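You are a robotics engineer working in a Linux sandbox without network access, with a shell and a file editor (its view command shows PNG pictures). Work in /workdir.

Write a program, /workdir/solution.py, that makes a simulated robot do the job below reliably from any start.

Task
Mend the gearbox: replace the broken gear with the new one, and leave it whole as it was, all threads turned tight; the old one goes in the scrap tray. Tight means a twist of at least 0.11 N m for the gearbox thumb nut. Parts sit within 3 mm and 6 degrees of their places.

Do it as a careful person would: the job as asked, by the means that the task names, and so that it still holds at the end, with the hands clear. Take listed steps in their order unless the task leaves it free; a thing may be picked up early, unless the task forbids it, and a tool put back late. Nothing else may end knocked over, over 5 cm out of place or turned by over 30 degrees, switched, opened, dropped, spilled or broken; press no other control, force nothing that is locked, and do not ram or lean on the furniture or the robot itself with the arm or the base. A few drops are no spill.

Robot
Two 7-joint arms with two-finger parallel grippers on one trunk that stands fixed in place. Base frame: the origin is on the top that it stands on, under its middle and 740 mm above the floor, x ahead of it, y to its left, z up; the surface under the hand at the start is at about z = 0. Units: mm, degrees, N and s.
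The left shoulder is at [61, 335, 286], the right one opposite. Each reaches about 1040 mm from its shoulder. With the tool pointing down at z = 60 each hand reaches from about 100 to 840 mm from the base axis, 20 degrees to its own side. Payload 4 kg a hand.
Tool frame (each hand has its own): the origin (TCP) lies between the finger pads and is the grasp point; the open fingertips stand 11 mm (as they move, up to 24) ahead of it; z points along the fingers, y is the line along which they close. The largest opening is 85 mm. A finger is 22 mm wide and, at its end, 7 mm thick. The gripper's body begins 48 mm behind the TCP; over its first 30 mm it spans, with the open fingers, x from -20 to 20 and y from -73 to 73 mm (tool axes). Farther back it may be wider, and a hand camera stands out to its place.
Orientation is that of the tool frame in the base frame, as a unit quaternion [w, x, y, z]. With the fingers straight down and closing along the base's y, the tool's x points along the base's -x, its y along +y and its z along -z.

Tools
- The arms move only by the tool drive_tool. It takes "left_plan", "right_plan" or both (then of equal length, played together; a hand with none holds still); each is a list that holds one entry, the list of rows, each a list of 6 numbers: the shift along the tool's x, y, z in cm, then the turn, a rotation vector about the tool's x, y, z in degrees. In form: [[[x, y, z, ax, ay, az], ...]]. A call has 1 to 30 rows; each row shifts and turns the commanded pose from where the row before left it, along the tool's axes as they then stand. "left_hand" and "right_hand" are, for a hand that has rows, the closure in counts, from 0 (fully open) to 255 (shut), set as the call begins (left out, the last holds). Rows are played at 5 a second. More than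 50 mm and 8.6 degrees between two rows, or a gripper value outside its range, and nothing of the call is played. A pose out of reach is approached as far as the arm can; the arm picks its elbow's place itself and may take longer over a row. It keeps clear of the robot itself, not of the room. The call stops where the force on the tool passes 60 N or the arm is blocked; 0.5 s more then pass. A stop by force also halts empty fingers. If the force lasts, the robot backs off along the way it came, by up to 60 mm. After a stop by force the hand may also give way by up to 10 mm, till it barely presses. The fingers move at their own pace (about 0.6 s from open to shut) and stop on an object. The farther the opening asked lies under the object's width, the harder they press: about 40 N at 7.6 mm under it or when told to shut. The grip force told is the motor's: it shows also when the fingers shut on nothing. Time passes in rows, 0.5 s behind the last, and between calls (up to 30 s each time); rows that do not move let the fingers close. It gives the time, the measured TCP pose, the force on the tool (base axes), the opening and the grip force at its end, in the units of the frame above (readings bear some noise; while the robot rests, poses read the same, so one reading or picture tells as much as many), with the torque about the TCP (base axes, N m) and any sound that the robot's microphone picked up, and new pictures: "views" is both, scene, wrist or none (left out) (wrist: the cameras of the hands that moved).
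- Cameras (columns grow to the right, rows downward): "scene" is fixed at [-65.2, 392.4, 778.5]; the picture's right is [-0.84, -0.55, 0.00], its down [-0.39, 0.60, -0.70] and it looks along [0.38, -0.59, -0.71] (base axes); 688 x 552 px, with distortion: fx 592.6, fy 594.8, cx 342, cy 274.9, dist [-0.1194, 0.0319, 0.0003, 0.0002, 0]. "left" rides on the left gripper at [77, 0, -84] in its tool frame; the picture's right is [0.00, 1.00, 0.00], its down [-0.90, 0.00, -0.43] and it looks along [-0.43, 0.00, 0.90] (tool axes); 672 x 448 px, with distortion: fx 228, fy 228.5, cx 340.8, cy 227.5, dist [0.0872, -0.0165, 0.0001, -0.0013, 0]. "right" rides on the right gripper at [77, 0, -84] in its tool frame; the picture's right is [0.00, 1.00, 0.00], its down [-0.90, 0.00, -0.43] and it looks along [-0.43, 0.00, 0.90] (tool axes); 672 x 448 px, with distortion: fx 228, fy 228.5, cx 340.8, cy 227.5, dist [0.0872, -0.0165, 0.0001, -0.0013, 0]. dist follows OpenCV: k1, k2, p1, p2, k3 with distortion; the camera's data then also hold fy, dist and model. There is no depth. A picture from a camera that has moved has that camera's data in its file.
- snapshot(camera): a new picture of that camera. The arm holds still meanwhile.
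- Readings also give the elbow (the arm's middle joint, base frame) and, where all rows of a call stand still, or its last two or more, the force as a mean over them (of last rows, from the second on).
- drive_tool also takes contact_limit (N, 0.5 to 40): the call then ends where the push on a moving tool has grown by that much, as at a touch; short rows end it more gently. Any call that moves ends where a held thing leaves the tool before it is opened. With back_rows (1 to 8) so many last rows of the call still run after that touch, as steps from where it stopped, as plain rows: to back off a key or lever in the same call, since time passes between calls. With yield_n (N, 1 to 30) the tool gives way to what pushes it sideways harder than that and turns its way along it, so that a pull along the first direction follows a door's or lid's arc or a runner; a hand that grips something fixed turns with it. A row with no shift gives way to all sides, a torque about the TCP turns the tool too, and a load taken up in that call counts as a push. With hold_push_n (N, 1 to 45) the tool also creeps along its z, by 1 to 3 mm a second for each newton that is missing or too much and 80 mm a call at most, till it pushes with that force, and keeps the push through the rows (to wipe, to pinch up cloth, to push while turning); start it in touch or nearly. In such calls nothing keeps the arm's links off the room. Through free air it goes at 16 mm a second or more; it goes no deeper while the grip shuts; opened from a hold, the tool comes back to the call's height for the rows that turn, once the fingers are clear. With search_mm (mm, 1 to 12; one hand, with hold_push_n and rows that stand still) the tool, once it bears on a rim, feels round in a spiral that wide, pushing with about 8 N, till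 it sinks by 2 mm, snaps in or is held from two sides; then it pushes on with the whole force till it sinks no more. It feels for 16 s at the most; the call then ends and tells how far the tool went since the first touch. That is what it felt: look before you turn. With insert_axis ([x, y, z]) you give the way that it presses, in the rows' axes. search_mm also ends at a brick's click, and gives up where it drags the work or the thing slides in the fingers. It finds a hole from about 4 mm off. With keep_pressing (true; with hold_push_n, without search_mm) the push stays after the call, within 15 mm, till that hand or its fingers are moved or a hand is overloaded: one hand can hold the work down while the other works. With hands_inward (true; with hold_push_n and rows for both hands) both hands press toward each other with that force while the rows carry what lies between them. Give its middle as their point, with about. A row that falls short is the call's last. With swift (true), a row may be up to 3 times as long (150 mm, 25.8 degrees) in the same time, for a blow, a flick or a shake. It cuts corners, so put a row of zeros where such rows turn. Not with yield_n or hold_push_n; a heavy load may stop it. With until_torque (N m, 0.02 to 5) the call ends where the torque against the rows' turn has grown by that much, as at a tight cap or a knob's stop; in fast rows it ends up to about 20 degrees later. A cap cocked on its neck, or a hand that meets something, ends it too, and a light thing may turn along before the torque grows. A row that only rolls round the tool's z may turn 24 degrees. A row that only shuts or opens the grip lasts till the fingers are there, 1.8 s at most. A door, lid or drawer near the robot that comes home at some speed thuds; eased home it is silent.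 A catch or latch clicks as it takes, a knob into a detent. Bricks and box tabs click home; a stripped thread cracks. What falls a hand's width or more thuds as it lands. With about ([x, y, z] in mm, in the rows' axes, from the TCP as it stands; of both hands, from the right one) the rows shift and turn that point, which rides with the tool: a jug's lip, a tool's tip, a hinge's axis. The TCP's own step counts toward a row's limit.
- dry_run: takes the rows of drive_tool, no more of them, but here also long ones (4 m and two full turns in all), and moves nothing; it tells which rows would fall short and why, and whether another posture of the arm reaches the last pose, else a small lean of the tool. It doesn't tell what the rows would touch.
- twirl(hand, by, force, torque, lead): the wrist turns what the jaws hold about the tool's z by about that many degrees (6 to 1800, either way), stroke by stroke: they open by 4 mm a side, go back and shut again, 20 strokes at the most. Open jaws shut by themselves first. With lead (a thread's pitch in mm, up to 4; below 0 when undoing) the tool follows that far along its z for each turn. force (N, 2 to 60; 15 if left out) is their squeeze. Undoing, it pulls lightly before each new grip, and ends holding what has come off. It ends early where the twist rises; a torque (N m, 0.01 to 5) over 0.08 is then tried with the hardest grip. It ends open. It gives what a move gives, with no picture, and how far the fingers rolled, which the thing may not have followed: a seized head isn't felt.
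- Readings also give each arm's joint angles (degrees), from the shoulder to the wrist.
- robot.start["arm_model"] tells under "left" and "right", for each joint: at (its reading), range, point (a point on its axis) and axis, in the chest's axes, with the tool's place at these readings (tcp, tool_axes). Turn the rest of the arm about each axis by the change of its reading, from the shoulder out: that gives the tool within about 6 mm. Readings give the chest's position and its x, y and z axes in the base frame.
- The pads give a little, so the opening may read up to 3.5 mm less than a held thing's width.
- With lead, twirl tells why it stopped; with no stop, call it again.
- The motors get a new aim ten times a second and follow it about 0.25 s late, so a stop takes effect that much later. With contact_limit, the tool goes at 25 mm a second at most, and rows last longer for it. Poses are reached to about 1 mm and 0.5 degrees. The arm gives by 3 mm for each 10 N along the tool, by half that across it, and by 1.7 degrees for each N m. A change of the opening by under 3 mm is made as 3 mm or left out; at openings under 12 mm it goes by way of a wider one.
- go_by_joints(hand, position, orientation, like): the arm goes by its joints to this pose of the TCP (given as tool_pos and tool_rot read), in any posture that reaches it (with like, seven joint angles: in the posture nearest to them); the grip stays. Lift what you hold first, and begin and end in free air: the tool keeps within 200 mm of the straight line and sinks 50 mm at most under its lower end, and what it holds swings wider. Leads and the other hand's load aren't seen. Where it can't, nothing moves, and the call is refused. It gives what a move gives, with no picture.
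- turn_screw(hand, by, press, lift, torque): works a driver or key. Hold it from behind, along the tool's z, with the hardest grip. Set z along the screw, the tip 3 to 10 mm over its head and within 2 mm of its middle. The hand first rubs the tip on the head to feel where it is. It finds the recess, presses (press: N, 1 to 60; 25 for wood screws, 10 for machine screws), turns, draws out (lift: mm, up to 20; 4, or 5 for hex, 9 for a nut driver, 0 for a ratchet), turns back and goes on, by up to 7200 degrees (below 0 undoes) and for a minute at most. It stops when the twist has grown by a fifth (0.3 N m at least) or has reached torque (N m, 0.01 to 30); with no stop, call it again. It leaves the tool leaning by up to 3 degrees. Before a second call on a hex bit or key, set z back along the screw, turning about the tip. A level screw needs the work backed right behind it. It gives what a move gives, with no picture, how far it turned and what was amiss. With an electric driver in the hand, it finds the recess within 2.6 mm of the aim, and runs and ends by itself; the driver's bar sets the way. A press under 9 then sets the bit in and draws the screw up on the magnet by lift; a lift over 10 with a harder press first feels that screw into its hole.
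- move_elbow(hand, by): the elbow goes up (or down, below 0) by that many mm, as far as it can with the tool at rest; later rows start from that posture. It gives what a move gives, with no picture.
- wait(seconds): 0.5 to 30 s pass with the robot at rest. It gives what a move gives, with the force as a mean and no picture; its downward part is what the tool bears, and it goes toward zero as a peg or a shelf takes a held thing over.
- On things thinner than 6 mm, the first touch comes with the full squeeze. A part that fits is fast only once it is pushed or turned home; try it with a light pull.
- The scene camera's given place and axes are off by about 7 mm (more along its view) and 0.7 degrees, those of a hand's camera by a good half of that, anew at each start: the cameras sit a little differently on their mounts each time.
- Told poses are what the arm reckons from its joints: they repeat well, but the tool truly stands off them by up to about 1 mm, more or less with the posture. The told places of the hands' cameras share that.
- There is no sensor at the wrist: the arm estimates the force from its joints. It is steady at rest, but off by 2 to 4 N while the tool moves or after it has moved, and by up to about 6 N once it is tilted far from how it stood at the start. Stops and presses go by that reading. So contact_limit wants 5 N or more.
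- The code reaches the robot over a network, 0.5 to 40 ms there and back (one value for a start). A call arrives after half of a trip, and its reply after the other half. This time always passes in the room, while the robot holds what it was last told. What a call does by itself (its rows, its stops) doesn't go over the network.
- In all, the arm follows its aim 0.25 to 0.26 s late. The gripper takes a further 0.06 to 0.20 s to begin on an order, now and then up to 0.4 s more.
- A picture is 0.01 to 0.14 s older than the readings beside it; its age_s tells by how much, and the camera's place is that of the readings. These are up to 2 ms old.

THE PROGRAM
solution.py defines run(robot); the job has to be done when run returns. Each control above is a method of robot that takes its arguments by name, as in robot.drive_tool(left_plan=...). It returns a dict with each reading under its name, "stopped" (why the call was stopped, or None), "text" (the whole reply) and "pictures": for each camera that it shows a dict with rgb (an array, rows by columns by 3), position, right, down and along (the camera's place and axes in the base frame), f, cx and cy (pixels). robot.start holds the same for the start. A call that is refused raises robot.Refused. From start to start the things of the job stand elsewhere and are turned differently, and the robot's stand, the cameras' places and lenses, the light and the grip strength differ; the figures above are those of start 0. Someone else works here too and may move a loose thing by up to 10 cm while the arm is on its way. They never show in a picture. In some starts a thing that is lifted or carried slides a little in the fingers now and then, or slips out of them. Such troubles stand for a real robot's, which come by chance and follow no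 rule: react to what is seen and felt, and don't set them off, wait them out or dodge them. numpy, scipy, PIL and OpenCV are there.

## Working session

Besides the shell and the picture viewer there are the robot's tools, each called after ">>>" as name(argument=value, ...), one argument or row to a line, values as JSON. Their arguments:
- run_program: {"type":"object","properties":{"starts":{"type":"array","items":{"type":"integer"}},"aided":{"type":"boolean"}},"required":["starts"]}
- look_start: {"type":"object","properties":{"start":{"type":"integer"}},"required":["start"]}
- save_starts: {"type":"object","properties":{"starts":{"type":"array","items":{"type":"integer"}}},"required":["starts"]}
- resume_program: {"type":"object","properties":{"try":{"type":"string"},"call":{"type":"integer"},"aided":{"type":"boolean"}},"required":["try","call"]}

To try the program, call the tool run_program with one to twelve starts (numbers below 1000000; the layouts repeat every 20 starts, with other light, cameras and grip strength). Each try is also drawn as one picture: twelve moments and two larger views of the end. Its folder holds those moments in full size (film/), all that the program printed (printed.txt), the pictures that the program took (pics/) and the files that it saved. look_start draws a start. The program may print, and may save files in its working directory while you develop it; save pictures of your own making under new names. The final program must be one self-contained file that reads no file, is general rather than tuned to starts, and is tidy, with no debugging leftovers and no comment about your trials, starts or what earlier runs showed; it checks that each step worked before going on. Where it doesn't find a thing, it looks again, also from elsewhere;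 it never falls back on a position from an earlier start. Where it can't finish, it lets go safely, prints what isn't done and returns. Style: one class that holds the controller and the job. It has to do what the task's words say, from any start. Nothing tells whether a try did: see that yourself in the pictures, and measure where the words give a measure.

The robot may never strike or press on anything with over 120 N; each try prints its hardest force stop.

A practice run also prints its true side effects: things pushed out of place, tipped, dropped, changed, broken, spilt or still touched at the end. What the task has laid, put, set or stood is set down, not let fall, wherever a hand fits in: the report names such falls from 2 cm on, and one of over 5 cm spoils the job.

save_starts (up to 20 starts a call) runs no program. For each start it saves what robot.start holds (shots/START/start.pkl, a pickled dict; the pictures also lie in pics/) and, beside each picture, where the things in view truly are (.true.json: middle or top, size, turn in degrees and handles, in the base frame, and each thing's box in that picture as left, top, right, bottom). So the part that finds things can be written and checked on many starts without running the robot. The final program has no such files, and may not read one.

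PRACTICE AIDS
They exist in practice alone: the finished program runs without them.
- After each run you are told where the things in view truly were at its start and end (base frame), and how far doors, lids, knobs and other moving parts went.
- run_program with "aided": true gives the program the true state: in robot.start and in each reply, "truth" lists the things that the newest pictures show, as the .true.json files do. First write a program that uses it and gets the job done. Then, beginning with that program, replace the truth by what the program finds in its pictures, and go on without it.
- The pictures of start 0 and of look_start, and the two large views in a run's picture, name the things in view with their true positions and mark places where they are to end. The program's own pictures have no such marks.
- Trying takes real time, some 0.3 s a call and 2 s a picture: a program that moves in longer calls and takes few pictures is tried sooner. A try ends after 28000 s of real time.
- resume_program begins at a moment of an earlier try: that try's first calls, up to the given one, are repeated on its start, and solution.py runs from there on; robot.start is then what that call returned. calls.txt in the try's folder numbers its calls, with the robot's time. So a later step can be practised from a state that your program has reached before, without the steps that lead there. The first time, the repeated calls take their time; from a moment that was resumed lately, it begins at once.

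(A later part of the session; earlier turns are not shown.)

>>> run_program(
  starts=[1,2,17],
  aided=true,
)

```text
start 1: the program ran to its end; ended at 337 s after 186 calls; force stops 0; side effects: none; picture: runs/014_start1/film.png
truly, at the start (base frame, mm): steel pinion middle [338.0, 38.0, 49.0], turned -90.0 degrees; new gear middle [127.0, -64.0, 18.0], turned -155.0 degrees; yellow gear middle [338.0, -38.0, 40.0], turned -90.0 degrees; green top plate middle [338.0, 0.0, 55.0], turned -90.0 degrees; gearbox thumb nut middle [338.0, 89.0, 66.0], turned -90.0 degrees; gearbox thumb nut middle [338.0, -89.0, 66.0], turned -90.0 degrees; red handwheel middle [338.0, 38.0, 74.0], turned -90.0 degrees; broken gear middle [338.0, 0.0, 40.0], turned -90.0 degrees; leaflet middle [546.0, 13.0, 133.0], turned -95.0 degrees; brass pole middle [428.0, 299.0, 47.0], turned -90.0 degrees; brass pole middle [428.0, 337.0, 47.0], turned -90.0 degrees; white horse middle [358.0, 344.0, 22.0], turned -97.0 degrees; brass pole middle [428.0, 375.0, 47.0], turned -90.0 degrees; white horse middle [303.0, 340.0, 22.0], turned -87.0 degrees; pole block middle [428.0, 375.0, 7.0], turned -90.0 degrees; brass pole middle [428.0, 413.0, 47.0], turned -90.0 degrees
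truly, at the end (base frame, mm): steel pinion middle [338.0, 38.0, 49.0], turned -90.0 degrees; new gear middle [338.0, 0.0, 76.0], turned -154.0 degrees; yellow gear middle [338.0, -38.0, 40.0], turned -89.0 degrees; green top plate middle [280.0, -25.0, 38.0], turned -47.0 degrees; gearbox thumb nut middle [257.0, 188.0, 6.0], turned 180.0 degrees; gearbox thumb nut middle [338.0, -89.0, 70.0], turned 37.0 degrees; red handwheel middle [336.0, 204.0, 11.0], turned -90.0 degrees; broken gear middle [338.0, 0.0, 40.0], turned -93.0 degrees; leaflet middle [546.0, 13.0, 133.0], turned -95.0 degrees; scrap tray middle [186.0, -215.0, 12.0], turned -57.0 degrees; brass pole middle [428.0, 451.0, 47.0], turned -90.0 degrees; brass pole middle [428.0, 413.0, 47.0], turned -90.0 degrees; leaflet middle [577.0, 590.0, 133.0], turned -90.0 degrees; brass pole middle [428.0, 375.0, 47.0], turned -90.0 degrees; brass pole middle [428.0, 299.0, 47.0], turned -90.0 degrees; brass pole middle [428.0, 337.0, 47.0], turned -90.0 degrees
in tool [-0.  -0.5 32.7]
!!! STUCK new
 321.9 raw      l [339.4  -1.6 108.4] yaw 89.8 e [ 2.  -1.6 -0.3] [ 0.5  0.8 -0.2] F [-0.8, -0.4, -0.5] Tz 0.23 w 14.0 40.1 j [10 48] stopped in row 3 (left hand): it sank and bears again, or is held from two sides; the commanded pose is now the measured one
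    TEXT the left tool went since the first touch: [2.1, -1.2, -0.2]
    TRUTH 50 touch new [339.0, -1.0, 76.0] -154.0 tilt 3 in tool [-0.3 -0.1 32.4]
 323.1 go       l [339.4  -1.6 108.4] yaw 89.8 e [ 0.   0.  39.4] [ 0.5  1.  -0. ] F [-0.5, 0.4, 0.6] Tz 0.23 w 14.0 40.2 j [10 48] stopped in row 3 (left hand): the force on the tool changed by as much as was asked; the commanded pose now lies on the row's line, as far along as the tool got
    TRUTH 51 touch new [339.0, -1.0, 76.0] -154.0 tilt 3 in tool [-0.3 -0.1 32.4]
 324.4 grip     l [339.4  -1.7 108.3] yaw 89.8 e [ 0.  -0.1 -0.1] [0. 0. 0.] F [-0.3, 0.0, 0.2] Tz 0.23 w 33.8 0.0 j [10 48] 
 325.1 go       l [339.4  -0.9 125.4] yaw 90.0 e [0.  0.7 0.4] [ 0.2 -0.2  0.2] F [-0.8, 0.0, 0.0] Tz 0.22 w 33.8 0.1 j [10 46] 
 326.4 go       l [337.4   0.6 125. ] yaw 90.0 e [0.  0.6 0. ] [ 0.2 -0.1  0. ] F [0.3, -1.6, 1.1] Tz 0.12 w 85.3 0.1 j [10 46] 
    TRUTH 52 seated new [338.0, 0.0, 76.0] -154.0 tilt 0 in tool [ 0.8 -0.5 49. ]
 327.9 go       l [336.2   0.3 330.1] yaw 89.8 e [-1.2  0.3  0.1] [-0.2 -0.4 -0.2] F [-0.8, -0.7, -0.2] Tz 0.13 w 85.3 0.0 j [12 43] 
 330.8 go       l [447.9 441.  379.4] yaw 90.0 e [-2.1  1.  -0.6] [-0.1 -0.2  0. ] F [0.6, -1.2, 0.5] Tz 0.13 w 85.3 0.1 j [ 38 115] 
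 333.5 go       r [ 331.  -170.7  330.5] yaw -89.8 e [ 1.  -0.7  0.5] [-0.   0.2  0.2] F [-0.3, -0.8, -0.8] Tz 0.05 w 85.3 0.0 j [-56  56] 
 335.0 go       r [ 330.9 -170.6  330.4] yaw -89.8 e [ 0.9 -0.6  0.4] [-0.   0.2  0.2] F [-0.3, -0.8, -0.8] Tz 0.06 w 85.3 0.0 j [-56  56] 
 336.9 go       r [336.6 -38.1 125. ] yaw -89.8 e [-1.4 -0.1 -0. ] [-0.1  0.2  0.2] F [0.3, -0.4, -0.5] Tz 0.13 w 85.3 0.0 j [-45  14] 
    TRUTH 53 hover yellow [338.0, -38.0, 40.0] -89.0 tilt 2 in tool [ 0.2  1.8 85. ]
Traceback (most recent call last):
  File "solution.py", line 223, in run
    try: A(robot).job()
         ~~~~~~~~~~~~^^
  File "solution.py", line 219, in job
    try: s.pick(part); s.puton(part); break
         ~~~~~~^^^^^^
  File "solution.py", line 150, in pick
    if t['tilt']>5 or t['foot_top_z'][0]>3: raise RuntimeError('odd pose')
                                            ^^^^^^^^^^^^^^^^^^^^^^^^^^^^^^
RuntimeError: odd pose

start 2: the program ran to its end; ended at 804 s after 373 calls; force stops 0; side effects: none; picture: runs/014_start2/film.png
truly, at the start (base frame, mm): new gear middle [208.0, 187.0, 18.0], turned -170.0 degrees; yellow gear middle [388.0, -88.0, 40.0], turned -90.0 degrees; green top plate middle [388.0, -50.0, 55.0], turned -90.0 degrees; gearbox thumb nut middle [388.0, 39.0, 66.0], turned -90.0 degrees; gearbox thumb nut middle [388.0, -139.0, 66.0], turned -90.0 degrees; red handwheel middle [388.0, -12.0, 74.0], turned -90.0 degrees; broken gear middle [388.0, -50.0, 40.0], turned -90.0 degrees; scrap tray top [207.0, -34.0, 4.0], turned 66.0 degrees; leaflet middle [600.0, -41.0, 133.0], turned -86.0 degrees; brass pole middle [478.0, 249.0, 47.0], turned -90.0 degrees; white horse middle [353.0, 290.0, 22.0], turned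 -87.0 degrees; scrap tray middle [207.0, -34.0, 12.0], turned 66.0 degrees; brass pole middle [478.0, 287.0, 47.0], turned -90.0 degrees; white horse middle [408.0, 295.0, 22.0], turned -97.0 degrees; white horse middle [295.0, 315.0, 22.0], turned -95.0 degrees; brass pole middle [478.0, 325.0, 47.0], turned -90.0 degrees
truly, at the end (base frame, mm): new gear middle [388.0, -50.0, 40.0], turned -167.0 degrees; yellow gear middle [388.0, -88.0, 40.0], turned -90.0 degrees; green top plate middle [387.0, -50.0, 55.0], turned -90.0 degrees; gearbox thumb nut middle [388.0, 39.0, 66.0], turned -51.0 degrees; gearbox thumb nut middle [388.0, -139.0, 66.0], turned -126.0 degrees; red handwheel middle [388.0, -12.0, 74.0], turned -90.0 degrees; broken gear middle [208.0, -33.0, 22.0], turned -90.0 degrees; scrap tray top [207.0, -34.0, 4.0], turned 66.0 degrees; leaflet middle [600.0, -41.0, 133.0], turned -86.0 degrees; scrap tray middle [207.0, -34.0, 12.0], turned 66.0 degrees; brass pole middle [478.0, 249.0, 47.0], turned -90.0 degrees; leaflet middle [627.0, 540.0, 133.0], turned -90.0 degrees; white horse middle [403.0, 395.0, 22.0], turned -86.0 degrees; white horse middle [353.0, 290.0, 22.0], turned -87.0 degrees; brass pole middle [478.0, 325.0, 47.0], turned -90.0 degrees; brass pole middle [478.0, 287.0, 47.0], turned -90.0 degrees
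6.0, 96.0, 96.0] -90.0 tilt 0 in tool [-0.9 -0.3 19.5]
 786.2 go       r [387.4 -11.4 115.6] yaw -90.2 e [-0.   0.5  0.6] [ 0.   0.  -0.2] F [-0.8, -0.1, 1.7] Tz 0.06 w 48.0 43.9 j [ 3 48] 
 788.0 dither   r [387.4 -11.4 115.5] yaw -90.0 e [-0.   0.5  0.5] [ 0. -0.  0.] F [-1.3, -0.5, 0.1] Tz -0.05 w 48.0 43.9 j [ 3 48] 
    TRUTH 111 over wheel [387.0, -12.0, 96.0] -90.0 tilt 0 in tool [-0.6 -0.4 19.5]
 790.4 go       r [387.8 -11.5  93.8] yaw -90.0 e [0.4 0.4 4.8] [-0. -0.  0.] F [-1.4, -1.5, 2.6] Tz 0.18 w 48.0 43.7 j [ 2 48] stopped in row 9 (right hand): the force on the tool changed by as much as was asked; the commanded pose now lies on the row's line, as far along as the tool got
    TRUTH 112 touch wheel [388.0, -12.0, 75.0] -90.0 tilt 0 in tool [-0.5  0.2 18.8]
 791.5 grip     r [387.8 -11.4  93.8] yaw -90.0 e [0.4 0.5 0. ] [-0. -0.  0.] F [-1.4, -1.3, 1.9] Tz 0.17 w 63.6 0.0 j [ 2 48] 
 792.2 go       r [387.8 -11.3 125.6] yaw -89.9 e [0.4 0.6 0.6] [ 0.1 -0.1  0.1] F [-0.9, 0.1, 0.0] Tz -0.06 w 63.6 0.1 j [ 2 47] 
    TRUTH 113 seated wheel [388.0, -12.0, 75.0] -90.0 tilt 0 in tool [-0.8  0.1 50.6]
 793.5 go       r [387.6 -11.5 111.8] yaw -89.8 e [ 0.2  0.4 -0.2] [-0.1 -0.1  0.2] F [-1.2, -1.8, 1.3] Tz 0.16 w 0.0 32.0 j [ 2 47] 
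 794.2 grip     r [387.7 -11.5 112. ] yaw -89.8 e [0.3 0.4 0. ] [-0.1 -0.1  0.2] F [-1.1, -1.7, 1.4] Tz 0.16 w 0.0 32.3 j [ 2 47] 
 796.0 go       r [388.  -11.5 105.1] yaw -89.8 e [0.6 0.4 7.1] [-0.1 -0.1  0.2] F [-0.7, -1.1, 3.7] Tz 0.17 w 0.0 33.5 j [ 2 47] stopped in row 6 (right hand): the force on the tool changed by as much as was asked; the commanded pose now lies on the row's line, as far along as the tool got
 798.5 press    r [388.3 -10.9 103.8] yaw -90.0 e [ 0.9  1.  -1.3] [-0.  -0.2  0. ] F [-4.6, -4.8, 25.1] Tz 0.04 w 0.0 34.8 j [ 2 47] 
    TEXT heard: snap
 801.0 press    r [388.3 -10.8 103.6] yaw -90.0 e [ 0.9  1.1 -0.2] [-0.  -0.5  0. ] F [-8.7, -8.8, 44.5] Tz 0.05 w 0.0 33.6 j [ 2 47] 
 801.7 go       r [387.9 -11.2 104.3] yaw -89.8 e [  0.5   0.7 -20.7] [-0.  -0.   0.2] F [-0.5, -1.0, 2.1] Tz 0.28 w 0.0 34.0 j [ 2 47] 
 803.2 go       r [387.4 -11.8 104.1] yaw -89.8 e [  0.    0.1 -20.9] [-0.2  0.   0.2] F [1.1, -1.3, 1.4] Tz 0.24 w 85.2 0.1 j [ 2 47] 
    TRUTH 114 seated wheel [388.0, -12.0, 74.0] -90.0 tilt 0 in tool [-0.1  0.6 30.1]
 804.4 go       r [386.9 -12.  229.2] yaw -90.0 e [ -0.5  -0.1 -20.8] [ 0.2 -0.   0. ] F [-0.7, -1.3, 0.4] Tz 0.13 w 84.7 0.0 j [ 1 46] 
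real time 1025.8910763263702

start 17: the program ran to its end; ended at 726 s after 356 calls; force stops 0; side effects: none; picture: runs/014_start17/film.png
truly, at the start (base frame, mm): steel pinion middle [288.0, 38.0, 49.0], turned -90.0 degrees; new gear middle [261.0, 185.0, 18.0], turned 35.0 degrees; yellow gear middle [288.0, -38.0, 40.0], turned -90.0 degrees; green top plate middle [288.0, 0.0, 55.0], turned -90.0 degrees; gearbox thumb nut middle [288.0, 89.0, 66.0], turned -90.0 degrees; gearbox thumb nut middle [288.0, -89.0, 66.0], turned -90.0 degrees; red handwheel middle [288.0, 38.0, 74.0], turned -90.0 degrees; broken gear middle [288.0, 0.0, 40.0], turned -90.0 degrees; scrap tray top [160.0, -204.0, 4.0], turned -100.0 degrees; leaflet middle [455.0, -107.0, 133.0], turned -96.0 degrees; scrap tray middle [160.0, -204.0, 12.0], turned -100.0 degrees; brass pole middle [378.0, 299.0, 47.0], turned -90.0 degrees; brass pole middle [378.0, 337.0, 47.0], turned -90.0 degrees; white horse middle [308.0, 345.0, 22.0], turned -97.0 degrees; brass pole middle [378.0, 375.0, 47.0], turned -90.0 degrees; white horse middle [253.0, 340.0, 22.0], turned -87.0 degrees
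truly, at the end (base frame, mm): steel pinion middle [288.0, 38.0, 49.0], turned -93.0 degrees; new gear middle [288.0, 0.0, 40.0], turned 34.0 degrees; yellow gear middle [288.0, -38.0, 40.0], turned -90.0 degrees; green top plate middle [288.0, 0.0, 55.0], turned -90.0 degrees; gearbox thumb nut middle [288.0, 89.0, 66.0], turned -52.0 degrees; gearbox thumb nut middle [288.0, -89.0, 68.0], turned -41.0 degrees; red handwheel middle [288.0, 38.0, 74.0], turned -93.0 degrees; broken gear middle [160.0, -204.0, 22.0], turned -90.0 degrees; scrap tray top [160.0, -204.0, 4.0], turned -100.0 degrees; leaflet middle [455.0, -107.0, 133.0], turned -96.0 degrees; brass pole middle [378.0, 299.0, 47.0], turned -90.0 degrees; leaflet middle [527.0, 590.0, 133.0], turned -90.0 degrees; scrap tray middle [160.0, -204.0, 12.0], turned -100.0 degrees; brass pole middle [378.0, 451.0, 47.0], turned -90.0 degrees; brass pole middle [378.0, 413.0, 47.0], turned -90.0 degrees; brass pole middle [378.0, 375.0, 47.0], turned -90.0 degrees
eel [163.0, 217.0, 96.0] -90.0 tilt 0 in tool [ 0.3 -0.6 19.4]
 706.8 go       r [287.2  37.6 115.6] yaw -90.0 e [-0.2 -0.5  0.6] [-0.2  0.   0. ] F [0.7, 0.9, 0.2] Tz 0.0 w 48.1 35.6 j [ 5 35] 
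 708.5 dither   r [287.7  38.3 115.1] yaw -90.0 e [0.3 0.2 0.1] [-0.1 -0.1  0. ] F [0.4, 0.4, -0.5] Tz 0.11 w 48.1 35.5 j [ 5 35] 
    TRUTH 104 over wheel [288.0, 38.0, 96.0] -90.0 tilt 0 in tool [-0.3  0.3 19.1]
 711.1 go       r [287.8  38.5  94.3] yaw -90.0 e [0.4 0.4 5.3] [-0.1 -0.1  0. ] F [0.7, -0.2, 1.5] Tz 0.14 w 48.1 35.7 j [ 4 35] stopped in row 9 (right hand): the force on the tool changed by as much as was asked; the commanded pose now lies on the row's line, as far along as the tool got
    TRUTH 105 touch wheel [288.0, 39.0, 75.0] -90.0 tilt 0 in tool [ 0.5  0.2 19.3]
 712.1 grip     r [287.8  38.5  94.2] yaw -90.0 e [ 0.4  0.4 -0.1] [-0.1 -0.1  0. ] F [0.6, -0.1, 0.8] Tz 0.13 w 64.1 0.1 j [ 4 35] 
 713.0 go       r [287.2  37.8 125. ] yaw -90.0 e [-0.2 -0.3 -0. ] [-0.1 -0.1  0. ] F [0.4, 0.3, -0.6] Tz 0.08 w 64.1 0.0 j [ 5 35] 
    TRUTH 106 seated wheel [288.0, 39.0, 75.0] -90.0 tilt 0 in tool [ 1.3  0.7 50. ]
 714.2 go       r [287.   37.8 111.7] yaw -90.0 e [-0.4 -0.3 -0.3] [-0.3  0.   0. ] F [0.6, 0.6, 2.2] Tz 0.08 w 0.0 25.3 j [ 4 35] 
 714.9 grip     r [287.   37.9 111.9] yaw -90.0 e [-0.4 -0.2 -0.1] [-0.2  0.   0. ] F [0.6, 0.6, 2.2] Tz 0.08 w 0.0 25.2 j [ 4 35] 
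 716.9 go       r [287.6  38.8 105. ] yaw -90.0 e [0.2 0.7 7. ] [-0.2  0.   0. ] F [1.0, 0.1, 1.0] Tz 0.06 w 0.0 26.6 j [ 4 35] stopped in row 7 (right hand): the force on the tool changed by as much as was asked; the commanded pose now lies on the row's line, as far along as the tool got
 719.4 press    r [288.   39.2 104.4] yaw -90.0 e [ 0.6  1.1 -0.6] [-0.1 -0.2  0. ] F [-1.6, -4.4, 24.8] Tz 0.04 w 0.0 26.2 j [ 4 34] 
 721.9 press    r [288.   38.6 103.2] yaw -90.0 e [ 0.6  0.5 -1.2] [-0.1 -0.2  0. ] F [-4.9, -8.5, 43.5] Tz 0.05 w 0.0 25.5 j [ 4 34] 
    TEXT heard: snap
 722.6 go       r [287.6  38.  103.7] yaw -90.0 e [  0.2  -0.1 -21.3] [-0.2 -0.1  0. ] F [0.9, 0.2, 2.2] Tz 0.01 w 0.0 25.7 j [ 4 34] 
 723.9 go       r [287.5  38.  103.7] yaw -89.8 e [  0.1  -0.1 -21.3] [ 0.1 -0.2  0.2] F [1.8, 1.0, 0.8] Tz 0.05 w 85.3 0.1 j [ 4 34] 
    TRUTH 107 seated wheel [288.0, 38.0, 74.0] -93.0 tilt 0 in tool [-0.   0.4 29.7]
 725.9 go       r [287.7  38.2 227.8] yaw -89.8 e [  0.3   0.1 -22.2] [-0.  -0.2  0.2] F [1.9, 2.0, -0.9] Tz -0.06 w 85.3 0.1 j [ 3 33] 
real time 873.783894777298
```

```bash
cd /workdir/runs; for r in 014*; do echo == $r; grep -nE "!!!|heard|park|twirl|TEXT" $r/printed.txt | cut -c1-260; done
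```

```text
== 014_start1
21:park plate [224.  16.] 46.0
22:park wheel [336. 204.] 48.0
23:park yellow [ 336. -208.] 48.0
24:park nutA [256. 188.] 47.464274989274024
25:park nutB [ 336. -292.] 48.0
34:    TEXT heard: pop
45:    TRUTH 17 parked wheel [336.0, 204.0, 11.0] -90.0 tilt 0 in tool [ 0.2 -0.3 58.5]
79:    TRUTH 23 parked nutA [257.0, 188.0, 6.0] 180.0 tilt 0 in tool [ 1.   0.4 59.7]
103:!!! LOST nutB
120:!!! LOST plate
133:!!! LOST yellow
151:!!! LOST broken
173:!!! STUCK new
175:    TEXT the left tool went since the first touch: [2.1, -1.2, -0.2]
== 014_start17
21:park plate [176.  28.] 46.0
22:park wheel [164. 216.] 48.0
23:park yellow [ 296. -196.] 36.0
24:park nutA [116. 164.] 36.0
25:park nutB [ 312. -264.] 32.181444068749045
34:    TEXT heard: pop
45:    TRUTH 17 parked wheel [164.0, 217.0, 11.0] -90.0 tilt 0 in tool [ 1.6  0.4 59.4]
79:    TRUTH 23 parked nutA [116.0, 164.0, 6.0] -178.0 tilt 0 in tool [ 0.5 -0.4 59.3]
113:    TRUTH 29 parked nutB [311.0, -264.0, 6.0] 175.0 tilt 0 in tool [ 0.6 -0.5 59.8]
133:    TRUTH 36 parked plate [176.0, 27.0, 5.0] -90.0 tilt 0 in tool [-0.8 -0.3 59.8]
153:    TRUTH 43 parked yellow [296.0, -196.0, 18.0] -90.0 tilt 0 in tool [ 0.2 -0.3 73.3]
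177:    TRUTH 51 parked broken [160.0, -204.0, 22.0] -90.0 tilt 0 in tool [-0.6  0.7 68.7]
241:!!! STUCK plate
243:    TEXT the right tool went since the first touch: [0.2, 1.1, -4.5]
279: 545.6 twirl    r [288.   88.1  83.8] yaw -92.6 e [ 0.6 -0.8 -2.7] [   0.6   -0.1 -130.1] F [-0.9, 2.0, -2.1] Tz 0.06 w 33.1 0.0 j [-24   7] 
280:    TEXT fingers rolled: 878.0
281:    TEXT strokes: 9
282: 570.6 twirl    r [288.3  87.9  83.8] yaw 116.5 e [ 0.3 -0.2  0. ] [   0.5    0.3 -150.9] F [0.6, 0.8, -0.1] Tz 0.05 w 33.9 0.1 j [  18 -111] the twist at the wrist rose to the torque asked for
283:    TEXT fingers rolled: 128.0
284:    TEXT strokes: 5
321: 675.0 twirl    r [287.9 -89.6  83.9] yaw 110.4 e [ 0.5 -0.7 -2.6] [-0.   0.1 87.7] F [-0.2, 2.4, 0.3] Tz -0.01 w 32.8 0.0 j [   6 -110] the twist at the wrist rose to the torque asked for
322:    TEXT fingers rolled: 262.0
323:    TEXT strokes: 3
355:    TEXT heard: snap
== 014_start2
21:park plate [ 296. -208.] 26.0
22:park wheel [276.  96.] 45.05070600652827
23:park yellow [ 388. -252.] 40.0
24:park nutA [388. 144.] 48.0
25:park nutB [196. 100.] 48.0
34:    TEXT heard: pop
45:    TRUTH 17 parked wheel [277.0, 96.0, 11.0] -90.0 tilt 0 in tool [ 1.1  0.6 57.9]
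79:    TRUTH 23 parked nutA [388.0, 142.0, 6.0] -157.0 tilt 0 in tool [-1.2 -0.9 59.8]
113:    TRUTH 29 parked nutB [196.0, 98.0, 6.0] -143.0 tilt 0 in tool [-1.8 -1.  60.5]
133:    TRUTH 36 parked plate [296.0, -208.0, 5.0] -90.0 tilt 0 in tool [ 0.5  0.1 59.1]
153:    TRUTH 43 parked yellow [387.0, -251.0, 18.0] -90.0 tilt 0 in tool [ 1.6 -0.9 73.1]
174:    TRUTH 51 parked broken [208.0, -33.0, 22.0] -90.0 tilt 0 in tool [ 1.1  0.3 69.4]
191:!!! SLID new [ -0.9  -0.1 -38.1] 5.099999999999994 0
255:!!! SLID nutA [ -1.9  -0.3 -19.6] -0.4000000000000057 0
273: 511.0 twirl    r [388.2  39.4  84.1] yaw -155.9 e [ 0.8  0.5 -2.4] [  0.6  -0.1 179.7] F [-2.6, -0.6, 1.4] Tz 0.08 w 33.1 0.0 j [ -5 -27] 
274:    TEXT fingers rolled: 900.0
275:    TEXT strokes: 7
276: 537.9 twirl    r [388.7  39.1  84.1] yaw 158.3 e [ 0.5 -0.3  0. ] [ -0.1  -0.2 -45.8] F [-0.4, -0.9, 1.8] Tz 0.02 w 34.1 0.1 j [  8 -64] the twist at the wrist rose to the torque asked for
277:    TEXT fingers rolled: 150.0
278:    TEXT strokes: 4
296:!!! LOST nutB
306:!!! MOVED2 nutB [ 31. -23.]
339: 703.6 twirl    r [ 387.9 -138.5   83.6] yaw 179.2 e [ 0.5  0.4 -2.9] [  0.4  -0.5 172.9] F [-0.6, -0.6, -0.2] Tz 0.06 w 34.1 0.1 j [ -3 -33] 
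340:    TEXT fingers rolled: 764.0
341:    TEXT strokes: 9
342: 759.9 twirl    r [ 387.7 -138.4   83.9] yaw 160.9 e [-0.2  0.1  0.3] [ -0.4  -0.2 -18.3] F [-0.2, -0.1, 1.4] Tz 0.06 w 33.6 0.0 j [ 32 -23] the twist at the wrist rose to the torque asked for
343:    TEXT fingers rolled: 218.0
344:    TEXT strokes: 8
375:    TEXT heard: snap
```

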